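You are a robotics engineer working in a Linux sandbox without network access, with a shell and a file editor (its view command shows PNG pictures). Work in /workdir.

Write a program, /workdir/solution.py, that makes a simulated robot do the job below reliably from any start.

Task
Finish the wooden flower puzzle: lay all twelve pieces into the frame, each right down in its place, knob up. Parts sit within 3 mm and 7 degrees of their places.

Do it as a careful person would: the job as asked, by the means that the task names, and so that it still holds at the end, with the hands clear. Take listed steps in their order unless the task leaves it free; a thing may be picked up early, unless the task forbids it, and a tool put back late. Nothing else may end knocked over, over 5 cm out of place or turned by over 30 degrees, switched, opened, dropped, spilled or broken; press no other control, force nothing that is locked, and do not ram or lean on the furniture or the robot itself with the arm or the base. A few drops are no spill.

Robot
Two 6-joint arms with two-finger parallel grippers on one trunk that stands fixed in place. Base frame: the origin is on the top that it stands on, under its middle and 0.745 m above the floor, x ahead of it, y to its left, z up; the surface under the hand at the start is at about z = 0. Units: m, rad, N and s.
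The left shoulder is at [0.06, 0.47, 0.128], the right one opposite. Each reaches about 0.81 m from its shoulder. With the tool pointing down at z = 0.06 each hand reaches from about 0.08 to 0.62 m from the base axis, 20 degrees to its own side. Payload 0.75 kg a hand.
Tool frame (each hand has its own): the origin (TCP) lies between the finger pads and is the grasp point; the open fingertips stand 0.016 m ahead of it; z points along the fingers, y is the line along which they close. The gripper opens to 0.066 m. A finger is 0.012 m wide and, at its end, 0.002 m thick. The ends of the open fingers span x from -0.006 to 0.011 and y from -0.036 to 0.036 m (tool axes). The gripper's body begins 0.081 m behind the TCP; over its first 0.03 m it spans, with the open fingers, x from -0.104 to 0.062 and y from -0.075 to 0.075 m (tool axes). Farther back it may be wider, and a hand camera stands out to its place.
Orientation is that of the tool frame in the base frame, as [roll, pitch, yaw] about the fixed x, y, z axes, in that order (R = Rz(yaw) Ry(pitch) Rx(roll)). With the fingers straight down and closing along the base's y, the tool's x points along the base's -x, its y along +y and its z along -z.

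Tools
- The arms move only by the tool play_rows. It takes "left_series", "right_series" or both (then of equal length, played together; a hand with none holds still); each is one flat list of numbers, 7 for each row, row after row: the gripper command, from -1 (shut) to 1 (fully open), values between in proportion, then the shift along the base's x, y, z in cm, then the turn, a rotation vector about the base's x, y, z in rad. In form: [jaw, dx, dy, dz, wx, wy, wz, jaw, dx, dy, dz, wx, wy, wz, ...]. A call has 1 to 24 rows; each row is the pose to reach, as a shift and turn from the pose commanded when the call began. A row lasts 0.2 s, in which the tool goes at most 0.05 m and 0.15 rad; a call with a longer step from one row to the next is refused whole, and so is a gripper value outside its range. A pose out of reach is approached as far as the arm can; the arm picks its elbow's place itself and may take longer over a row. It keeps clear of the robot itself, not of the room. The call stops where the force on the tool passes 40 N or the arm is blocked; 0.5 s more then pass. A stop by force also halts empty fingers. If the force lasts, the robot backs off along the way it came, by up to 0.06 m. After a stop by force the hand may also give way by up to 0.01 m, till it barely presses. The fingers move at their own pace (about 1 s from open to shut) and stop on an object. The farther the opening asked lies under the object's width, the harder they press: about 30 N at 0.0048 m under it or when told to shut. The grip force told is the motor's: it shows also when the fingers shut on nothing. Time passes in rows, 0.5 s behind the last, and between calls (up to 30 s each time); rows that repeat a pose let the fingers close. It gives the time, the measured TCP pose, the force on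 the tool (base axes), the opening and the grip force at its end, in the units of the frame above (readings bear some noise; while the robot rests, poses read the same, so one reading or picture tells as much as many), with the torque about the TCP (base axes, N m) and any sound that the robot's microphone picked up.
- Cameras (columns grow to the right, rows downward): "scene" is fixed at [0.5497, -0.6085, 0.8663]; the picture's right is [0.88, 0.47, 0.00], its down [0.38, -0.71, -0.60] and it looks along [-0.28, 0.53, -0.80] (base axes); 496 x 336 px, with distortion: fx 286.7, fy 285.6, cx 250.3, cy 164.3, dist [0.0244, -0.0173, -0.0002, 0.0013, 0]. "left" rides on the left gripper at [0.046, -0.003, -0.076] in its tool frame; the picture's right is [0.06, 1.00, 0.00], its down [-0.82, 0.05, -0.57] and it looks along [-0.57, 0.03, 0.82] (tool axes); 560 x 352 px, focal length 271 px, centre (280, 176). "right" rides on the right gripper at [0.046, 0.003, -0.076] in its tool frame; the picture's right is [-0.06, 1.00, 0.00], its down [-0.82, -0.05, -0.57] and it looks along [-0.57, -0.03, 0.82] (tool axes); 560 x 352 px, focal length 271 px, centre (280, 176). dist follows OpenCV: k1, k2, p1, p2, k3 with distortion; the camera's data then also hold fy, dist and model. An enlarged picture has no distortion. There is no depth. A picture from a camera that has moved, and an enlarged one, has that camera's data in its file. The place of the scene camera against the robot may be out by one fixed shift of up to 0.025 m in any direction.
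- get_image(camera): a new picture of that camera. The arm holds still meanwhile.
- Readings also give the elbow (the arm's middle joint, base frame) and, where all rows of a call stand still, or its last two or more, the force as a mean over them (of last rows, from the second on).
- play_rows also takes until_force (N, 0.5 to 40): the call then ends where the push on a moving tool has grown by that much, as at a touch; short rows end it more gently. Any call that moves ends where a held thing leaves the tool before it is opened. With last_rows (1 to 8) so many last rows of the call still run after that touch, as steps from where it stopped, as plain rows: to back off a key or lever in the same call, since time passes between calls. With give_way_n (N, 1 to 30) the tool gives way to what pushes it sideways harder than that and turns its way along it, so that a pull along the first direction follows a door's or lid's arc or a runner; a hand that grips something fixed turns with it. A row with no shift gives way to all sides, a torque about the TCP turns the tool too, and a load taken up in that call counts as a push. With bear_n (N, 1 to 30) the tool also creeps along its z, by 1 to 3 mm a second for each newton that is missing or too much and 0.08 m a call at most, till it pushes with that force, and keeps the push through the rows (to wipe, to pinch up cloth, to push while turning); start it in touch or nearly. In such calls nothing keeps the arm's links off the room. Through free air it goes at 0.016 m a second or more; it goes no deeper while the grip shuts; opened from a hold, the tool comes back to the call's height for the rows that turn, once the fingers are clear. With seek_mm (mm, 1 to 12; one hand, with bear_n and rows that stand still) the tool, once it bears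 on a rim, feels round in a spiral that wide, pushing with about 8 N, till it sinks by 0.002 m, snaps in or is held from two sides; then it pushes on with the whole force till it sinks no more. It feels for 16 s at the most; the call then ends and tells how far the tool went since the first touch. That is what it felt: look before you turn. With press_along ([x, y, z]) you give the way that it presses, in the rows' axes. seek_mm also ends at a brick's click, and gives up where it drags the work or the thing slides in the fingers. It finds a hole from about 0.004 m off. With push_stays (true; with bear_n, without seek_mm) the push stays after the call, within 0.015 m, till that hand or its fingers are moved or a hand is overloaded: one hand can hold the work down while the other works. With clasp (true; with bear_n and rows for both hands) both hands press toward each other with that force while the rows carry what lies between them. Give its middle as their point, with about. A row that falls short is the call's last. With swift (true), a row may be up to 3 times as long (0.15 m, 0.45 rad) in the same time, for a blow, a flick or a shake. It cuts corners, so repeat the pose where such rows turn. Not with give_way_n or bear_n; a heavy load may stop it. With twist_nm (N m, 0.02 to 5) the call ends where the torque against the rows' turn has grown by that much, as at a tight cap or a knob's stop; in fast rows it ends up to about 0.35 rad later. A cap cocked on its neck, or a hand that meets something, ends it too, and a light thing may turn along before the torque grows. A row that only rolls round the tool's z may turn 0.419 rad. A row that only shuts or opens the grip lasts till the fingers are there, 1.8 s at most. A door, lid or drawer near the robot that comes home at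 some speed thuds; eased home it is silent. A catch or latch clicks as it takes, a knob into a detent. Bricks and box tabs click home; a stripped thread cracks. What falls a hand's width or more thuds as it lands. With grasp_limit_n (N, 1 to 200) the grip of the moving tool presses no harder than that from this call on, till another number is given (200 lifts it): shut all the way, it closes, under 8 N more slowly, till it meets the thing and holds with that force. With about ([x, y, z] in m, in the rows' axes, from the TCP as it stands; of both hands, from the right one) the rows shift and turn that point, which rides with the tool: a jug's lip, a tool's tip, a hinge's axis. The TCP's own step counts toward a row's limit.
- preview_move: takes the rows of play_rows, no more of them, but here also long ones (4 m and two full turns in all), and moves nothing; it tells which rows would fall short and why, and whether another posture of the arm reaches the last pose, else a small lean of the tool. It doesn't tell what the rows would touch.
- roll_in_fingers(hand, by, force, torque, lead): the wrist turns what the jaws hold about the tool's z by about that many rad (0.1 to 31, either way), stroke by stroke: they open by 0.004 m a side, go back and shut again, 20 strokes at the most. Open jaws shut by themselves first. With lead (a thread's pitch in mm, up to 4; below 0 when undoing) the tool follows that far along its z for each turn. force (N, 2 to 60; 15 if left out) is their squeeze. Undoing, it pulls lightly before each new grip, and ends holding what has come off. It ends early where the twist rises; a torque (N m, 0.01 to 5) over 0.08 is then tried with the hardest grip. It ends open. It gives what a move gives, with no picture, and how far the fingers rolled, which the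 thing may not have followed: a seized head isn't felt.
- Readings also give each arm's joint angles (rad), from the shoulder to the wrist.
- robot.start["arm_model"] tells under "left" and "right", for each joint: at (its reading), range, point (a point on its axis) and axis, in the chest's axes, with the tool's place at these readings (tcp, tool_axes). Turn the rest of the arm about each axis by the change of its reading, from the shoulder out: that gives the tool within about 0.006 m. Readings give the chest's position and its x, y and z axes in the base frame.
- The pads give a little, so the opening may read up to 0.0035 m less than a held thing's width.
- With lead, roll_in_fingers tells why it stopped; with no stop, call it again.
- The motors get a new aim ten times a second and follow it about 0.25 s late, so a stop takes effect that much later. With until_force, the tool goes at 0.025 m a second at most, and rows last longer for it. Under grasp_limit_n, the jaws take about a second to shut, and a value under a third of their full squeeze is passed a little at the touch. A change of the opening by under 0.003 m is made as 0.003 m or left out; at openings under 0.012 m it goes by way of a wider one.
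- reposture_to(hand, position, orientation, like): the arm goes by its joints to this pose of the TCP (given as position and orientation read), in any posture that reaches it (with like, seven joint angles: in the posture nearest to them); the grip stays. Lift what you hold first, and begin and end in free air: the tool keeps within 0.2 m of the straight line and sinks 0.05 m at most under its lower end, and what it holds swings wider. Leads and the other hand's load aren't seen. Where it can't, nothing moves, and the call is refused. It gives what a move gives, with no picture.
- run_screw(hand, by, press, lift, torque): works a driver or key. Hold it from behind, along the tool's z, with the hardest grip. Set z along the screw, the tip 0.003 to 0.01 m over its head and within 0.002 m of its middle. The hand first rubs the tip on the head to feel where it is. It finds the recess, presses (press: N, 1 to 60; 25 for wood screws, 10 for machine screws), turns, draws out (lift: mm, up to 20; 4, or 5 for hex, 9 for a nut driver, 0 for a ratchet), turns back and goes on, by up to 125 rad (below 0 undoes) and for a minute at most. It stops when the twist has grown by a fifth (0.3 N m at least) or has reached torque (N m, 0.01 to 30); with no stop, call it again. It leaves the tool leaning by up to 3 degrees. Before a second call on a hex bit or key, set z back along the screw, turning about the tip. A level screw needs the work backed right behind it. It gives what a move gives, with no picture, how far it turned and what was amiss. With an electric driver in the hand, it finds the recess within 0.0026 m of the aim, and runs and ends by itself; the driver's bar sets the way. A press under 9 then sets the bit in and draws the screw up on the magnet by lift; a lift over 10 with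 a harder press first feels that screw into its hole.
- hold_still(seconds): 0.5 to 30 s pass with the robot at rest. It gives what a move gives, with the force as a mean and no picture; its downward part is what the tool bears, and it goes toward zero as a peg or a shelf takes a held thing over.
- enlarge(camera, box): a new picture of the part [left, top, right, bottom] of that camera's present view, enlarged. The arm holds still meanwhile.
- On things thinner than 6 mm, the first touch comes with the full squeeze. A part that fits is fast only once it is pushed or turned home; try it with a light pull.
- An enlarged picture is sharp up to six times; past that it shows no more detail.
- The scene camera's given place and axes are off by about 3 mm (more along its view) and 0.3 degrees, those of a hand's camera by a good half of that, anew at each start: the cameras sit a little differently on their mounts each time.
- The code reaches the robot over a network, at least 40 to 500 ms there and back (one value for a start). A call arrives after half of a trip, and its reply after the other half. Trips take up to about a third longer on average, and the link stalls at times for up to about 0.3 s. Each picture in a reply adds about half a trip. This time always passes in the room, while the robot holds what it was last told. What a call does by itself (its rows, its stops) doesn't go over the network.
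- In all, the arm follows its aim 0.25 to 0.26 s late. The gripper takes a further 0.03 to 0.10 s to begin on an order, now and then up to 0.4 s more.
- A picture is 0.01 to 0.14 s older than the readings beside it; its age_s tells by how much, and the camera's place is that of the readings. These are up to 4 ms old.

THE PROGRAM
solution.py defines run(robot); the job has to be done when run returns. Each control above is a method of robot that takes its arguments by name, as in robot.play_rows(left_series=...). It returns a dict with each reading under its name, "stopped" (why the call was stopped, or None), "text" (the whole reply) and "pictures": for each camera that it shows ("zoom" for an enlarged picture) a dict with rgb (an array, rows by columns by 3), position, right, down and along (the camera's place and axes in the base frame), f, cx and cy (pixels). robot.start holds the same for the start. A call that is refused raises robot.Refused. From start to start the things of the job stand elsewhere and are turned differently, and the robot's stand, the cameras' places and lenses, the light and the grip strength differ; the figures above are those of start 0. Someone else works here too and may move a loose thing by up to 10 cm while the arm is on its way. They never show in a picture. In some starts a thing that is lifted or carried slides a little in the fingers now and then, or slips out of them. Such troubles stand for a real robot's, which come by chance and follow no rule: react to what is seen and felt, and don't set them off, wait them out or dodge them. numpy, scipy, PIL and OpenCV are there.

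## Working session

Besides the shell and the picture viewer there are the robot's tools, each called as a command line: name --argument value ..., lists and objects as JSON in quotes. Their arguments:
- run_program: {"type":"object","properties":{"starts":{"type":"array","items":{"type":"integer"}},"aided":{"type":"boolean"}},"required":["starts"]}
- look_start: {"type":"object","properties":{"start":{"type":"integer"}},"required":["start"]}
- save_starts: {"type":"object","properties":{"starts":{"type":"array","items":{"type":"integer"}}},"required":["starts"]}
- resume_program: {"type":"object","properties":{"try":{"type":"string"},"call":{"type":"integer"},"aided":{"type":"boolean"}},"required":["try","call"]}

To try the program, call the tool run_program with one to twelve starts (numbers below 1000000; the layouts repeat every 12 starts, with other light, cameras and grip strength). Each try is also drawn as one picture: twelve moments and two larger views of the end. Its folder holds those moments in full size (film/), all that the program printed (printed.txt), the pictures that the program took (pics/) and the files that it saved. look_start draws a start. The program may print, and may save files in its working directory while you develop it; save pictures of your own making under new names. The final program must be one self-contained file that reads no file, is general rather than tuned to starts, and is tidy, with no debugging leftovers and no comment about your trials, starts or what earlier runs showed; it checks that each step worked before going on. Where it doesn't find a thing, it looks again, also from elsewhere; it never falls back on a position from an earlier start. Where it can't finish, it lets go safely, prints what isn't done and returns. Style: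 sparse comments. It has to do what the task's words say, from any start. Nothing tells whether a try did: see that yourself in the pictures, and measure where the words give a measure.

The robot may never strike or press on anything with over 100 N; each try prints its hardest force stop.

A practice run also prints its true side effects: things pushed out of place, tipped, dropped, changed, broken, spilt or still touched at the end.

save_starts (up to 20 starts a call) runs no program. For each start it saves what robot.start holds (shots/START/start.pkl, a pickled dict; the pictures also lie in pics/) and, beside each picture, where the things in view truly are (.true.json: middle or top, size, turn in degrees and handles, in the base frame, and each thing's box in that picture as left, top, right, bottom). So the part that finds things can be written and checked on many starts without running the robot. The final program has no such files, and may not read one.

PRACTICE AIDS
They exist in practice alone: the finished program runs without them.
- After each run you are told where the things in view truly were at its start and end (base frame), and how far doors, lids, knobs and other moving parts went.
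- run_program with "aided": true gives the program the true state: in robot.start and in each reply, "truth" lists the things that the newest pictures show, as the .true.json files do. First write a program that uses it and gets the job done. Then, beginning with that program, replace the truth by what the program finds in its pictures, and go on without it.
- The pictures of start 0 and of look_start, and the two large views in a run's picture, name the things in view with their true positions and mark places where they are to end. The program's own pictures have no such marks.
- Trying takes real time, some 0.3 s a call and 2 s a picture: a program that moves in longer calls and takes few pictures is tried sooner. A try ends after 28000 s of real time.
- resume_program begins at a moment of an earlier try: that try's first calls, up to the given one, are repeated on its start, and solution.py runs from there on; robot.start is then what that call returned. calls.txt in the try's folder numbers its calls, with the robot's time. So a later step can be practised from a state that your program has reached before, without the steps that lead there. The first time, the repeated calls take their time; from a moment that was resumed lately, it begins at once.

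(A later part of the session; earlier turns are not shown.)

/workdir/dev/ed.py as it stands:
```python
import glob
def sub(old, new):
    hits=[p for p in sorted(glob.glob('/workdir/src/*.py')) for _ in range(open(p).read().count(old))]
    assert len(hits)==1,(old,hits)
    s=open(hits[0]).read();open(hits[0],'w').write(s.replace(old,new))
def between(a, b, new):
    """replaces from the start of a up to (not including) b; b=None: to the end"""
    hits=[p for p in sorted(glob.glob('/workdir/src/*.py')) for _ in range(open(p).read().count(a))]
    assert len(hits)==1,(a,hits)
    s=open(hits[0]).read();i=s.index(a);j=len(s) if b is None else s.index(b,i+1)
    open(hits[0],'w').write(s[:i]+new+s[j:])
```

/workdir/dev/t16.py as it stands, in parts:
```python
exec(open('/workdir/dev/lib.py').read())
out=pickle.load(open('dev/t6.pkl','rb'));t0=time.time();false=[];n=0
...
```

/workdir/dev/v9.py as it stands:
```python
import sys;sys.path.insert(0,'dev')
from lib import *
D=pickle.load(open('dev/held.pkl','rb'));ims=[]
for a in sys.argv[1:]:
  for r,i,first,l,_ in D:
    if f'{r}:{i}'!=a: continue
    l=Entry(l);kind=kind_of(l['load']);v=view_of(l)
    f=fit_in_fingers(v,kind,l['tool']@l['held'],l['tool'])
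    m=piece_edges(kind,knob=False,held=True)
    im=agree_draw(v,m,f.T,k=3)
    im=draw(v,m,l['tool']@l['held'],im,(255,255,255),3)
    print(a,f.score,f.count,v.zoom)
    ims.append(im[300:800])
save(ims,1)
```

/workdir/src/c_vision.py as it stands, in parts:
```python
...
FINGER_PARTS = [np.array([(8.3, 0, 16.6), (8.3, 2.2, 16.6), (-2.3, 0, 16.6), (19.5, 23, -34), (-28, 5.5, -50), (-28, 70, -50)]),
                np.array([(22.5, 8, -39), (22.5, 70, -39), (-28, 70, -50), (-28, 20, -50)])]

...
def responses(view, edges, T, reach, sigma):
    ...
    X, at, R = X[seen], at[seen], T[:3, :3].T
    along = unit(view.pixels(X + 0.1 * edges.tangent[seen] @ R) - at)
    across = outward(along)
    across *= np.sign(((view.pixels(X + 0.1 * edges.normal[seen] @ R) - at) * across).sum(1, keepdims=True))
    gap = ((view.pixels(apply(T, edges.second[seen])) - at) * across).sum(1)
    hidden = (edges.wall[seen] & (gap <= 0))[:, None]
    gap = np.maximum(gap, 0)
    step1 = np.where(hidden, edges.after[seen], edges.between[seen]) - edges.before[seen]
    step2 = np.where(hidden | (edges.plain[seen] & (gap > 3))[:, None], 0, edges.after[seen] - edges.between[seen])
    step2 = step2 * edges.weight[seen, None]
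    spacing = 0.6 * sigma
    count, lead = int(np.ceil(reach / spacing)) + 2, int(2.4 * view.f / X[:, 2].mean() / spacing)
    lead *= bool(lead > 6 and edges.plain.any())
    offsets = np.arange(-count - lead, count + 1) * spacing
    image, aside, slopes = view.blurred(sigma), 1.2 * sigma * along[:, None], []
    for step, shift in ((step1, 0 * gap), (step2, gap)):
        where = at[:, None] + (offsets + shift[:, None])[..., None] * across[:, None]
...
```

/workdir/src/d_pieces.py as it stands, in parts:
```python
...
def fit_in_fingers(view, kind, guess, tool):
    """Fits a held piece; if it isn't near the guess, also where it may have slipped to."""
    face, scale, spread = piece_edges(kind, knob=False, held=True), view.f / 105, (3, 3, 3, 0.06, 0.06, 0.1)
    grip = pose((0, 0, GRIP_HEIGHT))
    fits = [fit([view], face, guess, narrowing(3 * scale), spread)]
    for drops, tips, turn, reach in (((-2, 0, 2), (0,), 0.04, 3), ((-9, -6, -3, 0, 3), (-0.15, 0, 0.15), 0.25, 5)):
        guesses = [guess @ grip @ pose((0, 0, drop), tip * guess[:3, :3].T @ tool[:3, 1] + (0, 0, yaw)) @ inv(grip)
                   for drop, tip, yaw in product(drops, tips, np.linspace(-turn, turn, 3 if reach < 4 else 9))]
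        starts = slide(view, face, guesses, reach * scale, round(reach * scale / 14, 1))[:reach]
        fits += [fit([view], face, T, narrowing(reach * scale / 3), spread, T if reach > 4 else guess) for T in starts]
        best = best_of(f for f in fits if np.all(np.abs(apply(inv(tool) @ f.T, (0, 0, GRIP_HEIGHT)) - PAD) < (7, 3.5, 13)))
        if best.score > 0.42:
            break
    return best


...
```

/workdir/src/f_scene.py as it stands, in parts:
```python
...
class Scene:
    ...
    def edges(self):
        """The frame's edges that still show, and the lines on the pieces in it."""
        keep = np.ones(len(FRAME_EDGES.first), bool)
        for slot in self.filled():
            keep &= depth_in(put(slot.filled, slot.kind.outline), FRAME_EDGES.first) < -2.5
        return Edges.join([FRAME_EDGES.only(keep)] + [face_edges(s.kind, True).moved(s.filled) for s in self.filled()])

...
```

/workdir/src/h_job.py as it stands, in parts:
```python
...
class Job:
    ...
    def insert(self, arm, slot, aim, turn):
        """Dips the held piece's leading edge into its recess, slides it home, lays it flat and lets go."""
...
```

View /workdir/pics/sheet.png

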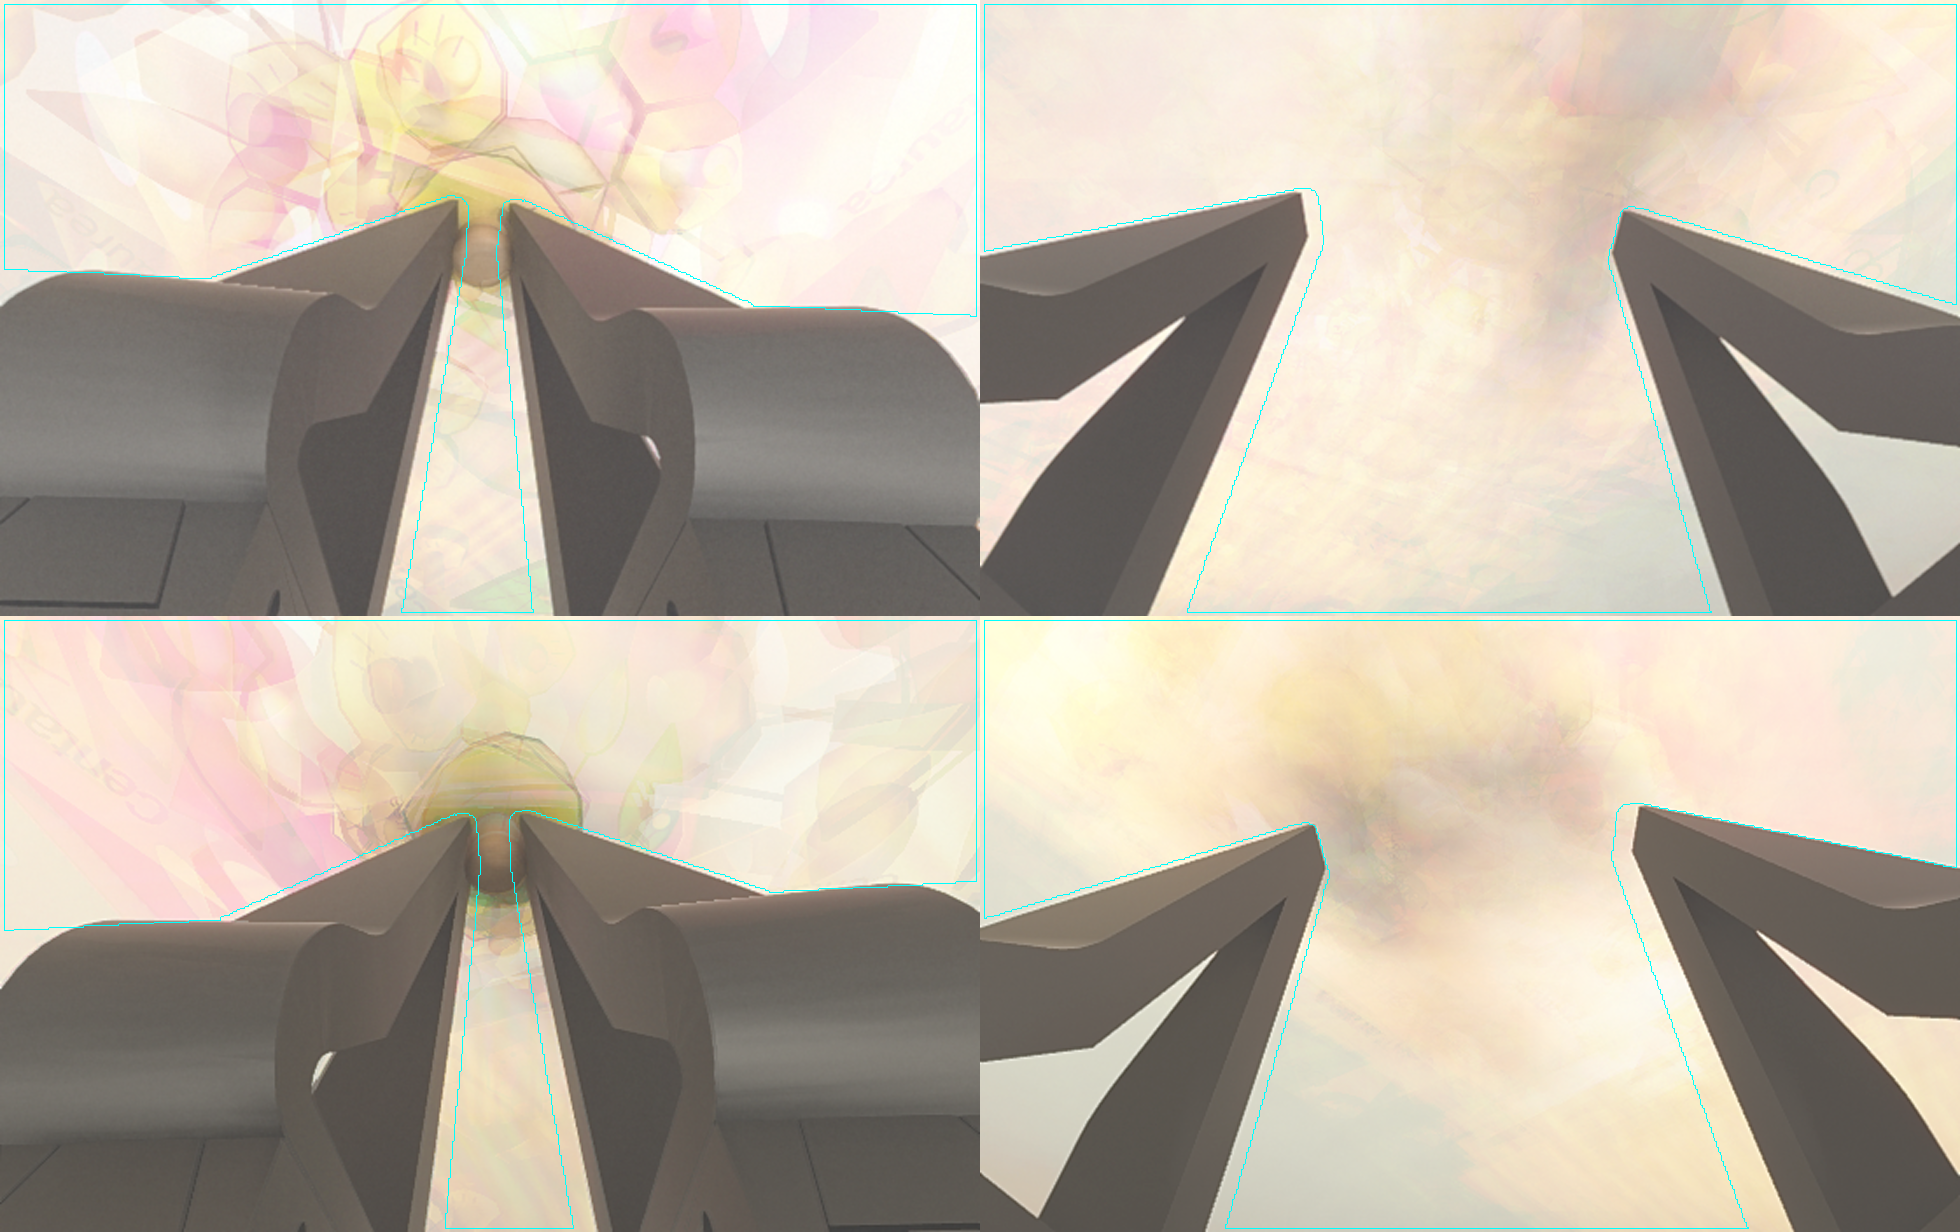

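```bash
cd /workdir; sed -i 's/(22.5, 8, -39), (22.5, 70, -39)/(23, 8, -39), (23, 70, -39)/' src/c_vision.py; python dev/evheld.py > /tmp/a.txt & 
cp -r src /tmp/src_keep; sleep 5
python - <<'E'
import sys;sys.path.insert(0,'/workdir/dev')
from ed import *
sub("(edges.plain[seen] & (gap > 3))[:, None]","(edges.plain[seen] & (gap > 3) & (edges.weight[seen] < 1))[:, None]")
E
python dev/evheld.py > /tmp/b.txt; wait; cat /tmp/a.txt; echo; cat /tmp/b.txt
```

```text
025_start10 68 True small leaf 0.41 32 [ 0.9  0.3  0.7 23.6 19.6 -7.2]
025_start10 257 True petal 0.85 30 [ -0.   -0.4   2.3 -41.6  58.2 -10. ]
025_start2 29 True large leaf 0.46 60 [  0.9  -1.3  -3.9  -0.8 -12.8 -14.9]
025_start2 42 True long leaf 0.41 64 [ 1.  -0.1 -0.5 -3.3  5.4  3. ]
025_start2 44 False long leaf 0.41 64 [ 0.  -0.   0.  -2.7 -6.4 -2.8]
025_start2 53 True broad leaf 0.34 38 [ -0.6   0.7   0.1  92.5 -21.4  15.7]
025_start2 55 False broad leaf 0.47 38 [ -0.1  -0.1  -1.  -53.4  10.3 -19.1]
025_start3 869 False petal 0.67 33 [  -0.7    0.7    2.5   62.   -16.1 -148.7]
025_start5 73 False stalk 0.79 69 [ -0.3   0.7   0.4  61.7 -15.   26.2]
025_start5 246 True broad leaf 0.42 52 [  0.2   0.4   3.1 -71.1  94.9   7.6]
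025_start5 249 False broad leaf 0.5 54 [  0.2   0.3  -3.   69.6 -87.1  -5.1]
025_start9 260 False broad leaf 0.48 60 [  0.1   0.2   1.4 -12.7 -46.3   6.6]
0 0
first 106 score [0.41 0.45 0.64] dz [0.45 1.22 3.05] tilt [13.33 35.91 93.77] xy [0.99 1.9  2.36] 29
later 144 score [0.42 0.45 0.64] dz [0.04 0.24 2.03] tilt [ 2.95 11.96 63.81] xy [0.02 0.15 0.69] 29

025_start10 68 True small leaf 0.41 32 [  0.9   0.3   0.3 -32.9  38.4 -19.4]
025_start10 70 False small leaf 0.4 31 [ -0.1  -0.4  -0.7  30.9 -34.9  16.7]
025_start10 79 True stalk 0.45 44 [  1.6  -1.5   1.5 -94.7  22.9  -5.9]
025_start10 81 False stalk 0.62 44 [ -0.2   0.5   1.3  40.6 -38.5  16.9]
025_start10 257 True petal 0.9 30 [  0.   -0.5   2.1 -48.2  62.  -11.2]
025_start2 29 True large leaf 0.5 59 [  0.7  -1.3  -3.6   8.2  -6.5 -19.6]
025_start3 869 False petal 0.77 33 [  -0.6    0.7    2.6   65.1  -12.1 -147.7]
025_start4 1256 False broad leaf 0.48 44 [-0.1 -0.2 -0.3 -2.9 79.7 17.9]
025_start4 1269 False broad leaf 0.47 45 [-0.1 -0.3  0.1  5.5 60.6 15. ]
025_start4 1282 False broad leaf 0.49 42 [-0.  -0.2 -0.2  2.3 70.  16.6]
025_start5 73 False stalk 0.79 69 [ -0.3   0.7   0.4  61.7 -15.   26.2]
025_start9 263 False broad leaf 0.52 58 [  0.6   0.    0.1  12.4 -60.9 -15.1]
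0 0
first 106 score [0.43 0.49 0.69] dz [0.48 1.55 2.67] tilt [15.5  41.45 77.85] xy [0.96 1.92 2.45] 26
later 144 score [0.45 0.49 0.68] dz [0.06 0.26 1.3 ] tilt [ 4.72 21.4  68.41] xy [0.03 0.21 0.75] 26
```

```bash
cd /workdir; cp /tmp/src_keep/*.py src/; python dev/v9.py 025_start5:246 025_start2:53 025_start2:29
```

```text
025_start5:246 0.4234427069031751 52 1.985977859778598
025_start2:53 0.3359000972826262 38 2.9833948339483394
025_start2:29 0.4603066629807554 60 1.7952029520295203
```

View /workdir/pics/sheet.png

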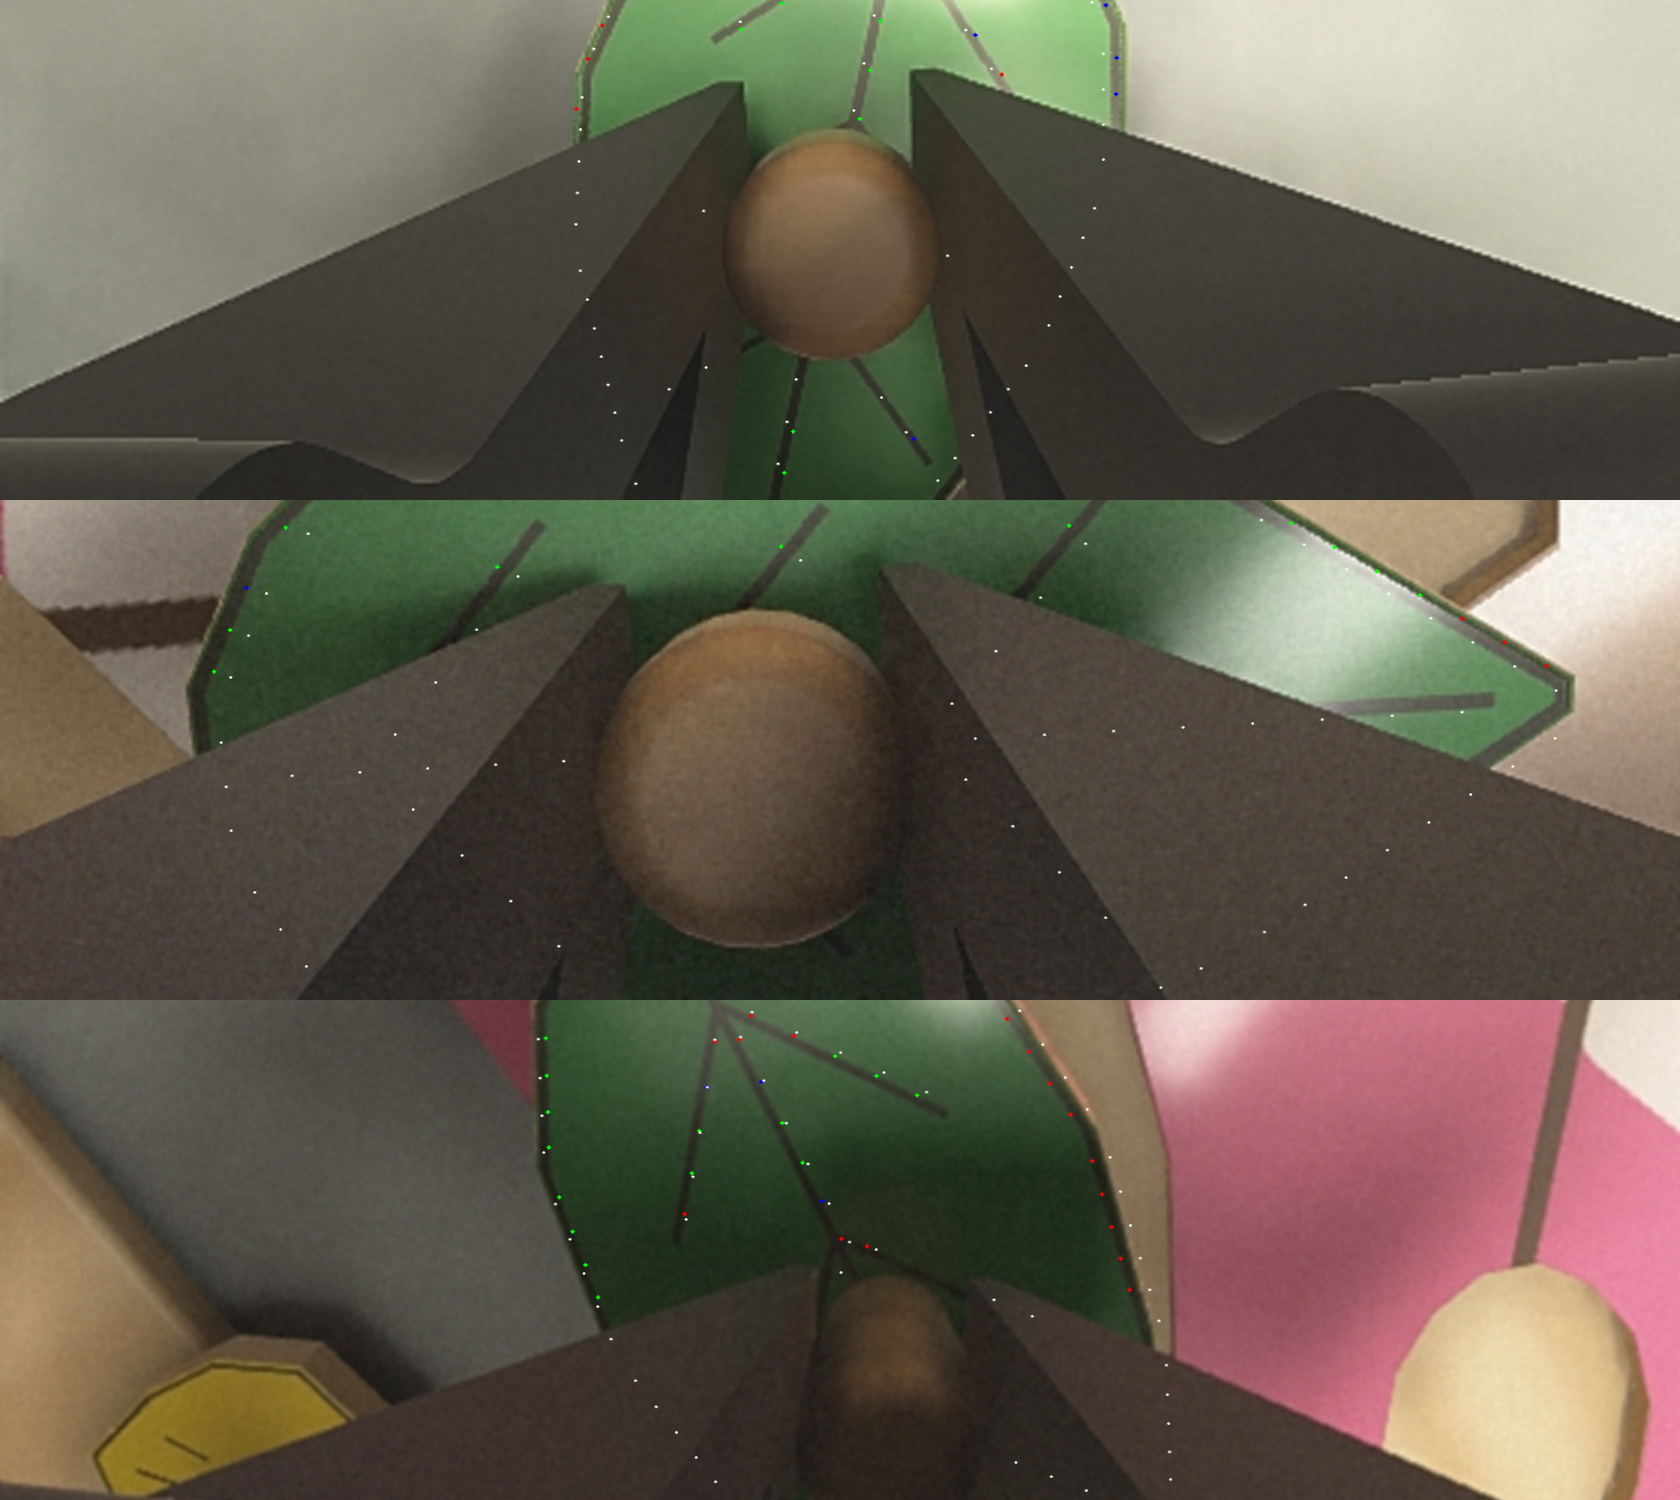

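```bash
cd /workdir; python dev/evheld.py 1 > /tmp/a.txt & sleep 5; sed -i 's/view.f \/ 105, (3, 3, 3, 0.06, 0.06, 0.1)/view.f \/ 105, (3, 3, 2, 0.025, 0.025, 0.1)/' src/d_pieces.py; python dev/evheld.py 1 > /tmp/b.txt; wait;  cat /tmp/a.txt; echo; cat /tmp/b.txt
```

```text
025_start10 68 True small leaf 0.41 32 [ 0.9  0.3  0.7 23.6 19.6 -7.2]
   slip 025_start10 79 stalk [ 0.23  0.08 -0.07] 0.46 0.38 [  0.6   1.    2.  -73.4 -24.2   3.7]
025_start10 257 True petal 0.85 30 [ -0.   -0.4   2.3 -41.6  58.2 -10. ]
025_start2 29 True large leaf 0.46 60 [  0.9  -1.3  -3.9  -0.8 -12.8 -14.9]
025_start2 42 True long leaf 0.41 64 [ 1.  -0.1 -0.5 -3.3  5.4  3. ]
025_start2 44 False long leaf 0.41 64 [ 0.  -0.   0.  -2.7 -6.4 -2.8]
025_start2 53 True broad leaf 0.34 38 [ -0.6   0.7   0.1  92.5 -21.4  15.7]
025_start2 55 False broad leaf 0.47 38 [ -0.1  -0.1  -1.  -53.4  10.3 -19.1]
   slip 025_start2 77 stalk [ 7.78  0.01 -0.06] 0.47 0.44 [ -0.    0.5   1.9  16.4 -24.    7.3]
   slip 025_start3 790 petal [ 7.83 -0.08 -0.06] 0.56 0.47 [  -0.8    0.8    3.1 -109.9  -12.9  -30.1]
   slip 025_start3 864 petal [ 0.56  0.18 -0.01] 0.68 0.57 [ -0.1   0.1  -2.5  15.7 122.2   4.1]
025_start3 869 False petal 0.67 33 [  -0.7    0.7    2.5   62.   -16.1 -148.7]
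   slip 025_start4 1439 stalk [ 7.98 -0.12  0.05] 0.79 0.67 [-0.4 -0.6  2.8 13.2 93.2 21.8]
   slip 025_start4 1554 petal [ 5.17 -0.06  0.12] 0.83 0.83 [ -0.1   0.1   1.2 -56.6 -12.8  -5.5]
   slip 025_start5 68 stalk [6.82 0.04 0.02] 0.75 0.76 [ 1.6  0.   0.3 32.  -6.7 -4.1]
025_start5 73 False stalk 0.79 69 [ -0.3   0.7   0.4  61.7 -15.   26.2]
025_start5 246 True broad leaf 0.42 52 [  0.2   0.4   3.1 -71.1  94.9   7.6]
   slip 025_start5 246 broad leaf [ 5.56  0.12 -0.09] 0.42 0.42 [ -0.    0.1  -1.3  -7.4 -51.5  -3.8]
025_start5 249 False broad leaf 0.5 54 [  0.2   0.3  -3.   69.6 -87.1  -5.1]
025_start9 260 False broad leaf 0.48 60 [  0.1   0.2   1.4 -12.7 -46.3   6.6]
   slip 025_start9 281 small leaf [ 5.1   0.08 -0.04] 0.53 0.52 [  0.2  -0.2   0.6 -30.4 -61.7 -20. ]
9 106
first 106 score [0.41 0.45 0.64] dz [0.45 1.22 3.05] tilt [13.33 35.91 93.77] xy [0.99 1.9  2.36] 43
later 144 score [0.42 0.45 0.64] dz [0.04 0.24 2.03] tilt [ 2.95 11.96 63.81] xy [0.02 0.15 0.69] 43

025_start10 68 True small leaf 0.41 32 [ 0.9  0.1  0.2  0.7  5.9 -2.8]
   slip 025_start10 79 stalk [ 0.23  0.08 -0.07] 0.45 0.37 [  0.7   0.9   1.6 -71.3 -15.5   0.7]
025_start2 29 True large leaf 0.45 60 [  0.8  -1.2  -3.6   5.2  -7.4 -16.2]
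025_start2 42 True long leaf 0.41 64 [ 1.  -0.1 -0.4 -3.6  4.8  2.4]
025_start2 44 False long leaf 0.41 64 [ 0.   0.  -0.1 -0.7 -4.2 -1.3]
025_start2 53 True broad leaf 0.32 38 [-0.6  0.7  0.3  1.3 -3.2 13.1]
   slip 025_start2 64 small leaf [ 0.12  0.09 -0.04] 0.56 0.48 [ -0.4   0.1   0.2  35.4  70.4 -13.7]
   slip 025_start2 77 stalk [ 7.78  0.01 -0.06] 0.46 0.42 [  0.1   0.7   2.5  21.2 -29.4   8.9]
   slip 025_start2 124 petal [0.53 0.09 0.07] 0.69 0.7 [ 0.1 -0.1 -1.6  3.9 63.9 -1.4]
   slip 025_start2 150 petal [ 1.81 -0.09  0.03] 0.66 0.5 [  0.    0.    1.1 -35.7  59.5  -1. ]
   slip 025_start3 29 large leaf [7.67 0.08 0.12] 0.43 0.34 [  0.1   0.1   1.  -27.6 -58.1  14.4]
   slip 025_start3 125 broad leaf [ 7.41 -0.09  0.1 ] 0.5 0.46 [ -0.3   0.1   0.3 -16.6 -72.8  13.8]
   slip 025_start3 762 small leaf [ 5.36 -0.06  0.06] 0.49 0.56 [ -0.2  -0.   -0.2 -25.9  62.9  23.7]
   slip 025_start3 790 petal [ 7.83 -0.08 -0.06] 0.57 0.48 [ -0.6   0.6   2.5 -89.  -14.9 -22.8]
   slip 025_start3 864 petal [ 0.56  0.18 -0.01] 0.68 0.63 [ -0.1   0.1  -3.4   6.6 160.3   4.4]
025_start3 869 False petal 0.61 34 [  -0.7    0.7    2.7   19.4  -12.8 -149.9]
   slip 025_start4 1380 small leaf [ 4.57 -0.18  0.01] 0.73 0.44 [   0.2    0.     0.8  109.3 -132.6  -24.7]
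   slip 025_start4 1439 stalk [ 7.98 -0.12  0.05] 0.8 0.63 [ -1.4  -0.7   3.5  47.7 116.   27.5]
   slip 025_start4 1554 petal [ 5.17 -0.06  0.12] 0.83 0.82 [ -0.1   0.1   1.3 -64.6 -15.8  -6.5]
   slip 025_start5 68 stalk [6.82 0.04 0.02] 0.74 0.75 [ 0.9  0.4  1.9 33.  -4.4 -1.8]
025_start5 73 False stalk 0.78 69 [ -0.4   0.6   0.3  48.7 -17.   27.1]
025_start5 246 True broad leaf 0.41 52 [  0.2   0.4   3.4 -43.1 111.5   7. ]
025_start5 249 False broad leaf 0.49 54 [   0.2    0.3   -3.4   43.6 -117.5   -5.6]
   slip 025_start9 281 small leaf [ 5.1   0.08 -0.04] 0.52 0.46 [  0.4  -0.6   1.9 -62.2 -65.  -21.9]
   slip 025_start9 806 petal [4.12 0.08 0.05] 0.67 0.59 [-0.1  0.   1.1 -1.1 54.9 -2.7]
16 106
first 106 score [0.41 0.44 0.64] dz [0.43 1.23 3.32] tilt [ 9.92 22.68 52.43] xy [0.99 1.89 2.38] 45
later 144 score [0.42 0.45 0.62] dz [0.04 0.26 2.16] tilt [ 3.26 12.09 43.55] xy [0.02 0.15 0.69] 45
```

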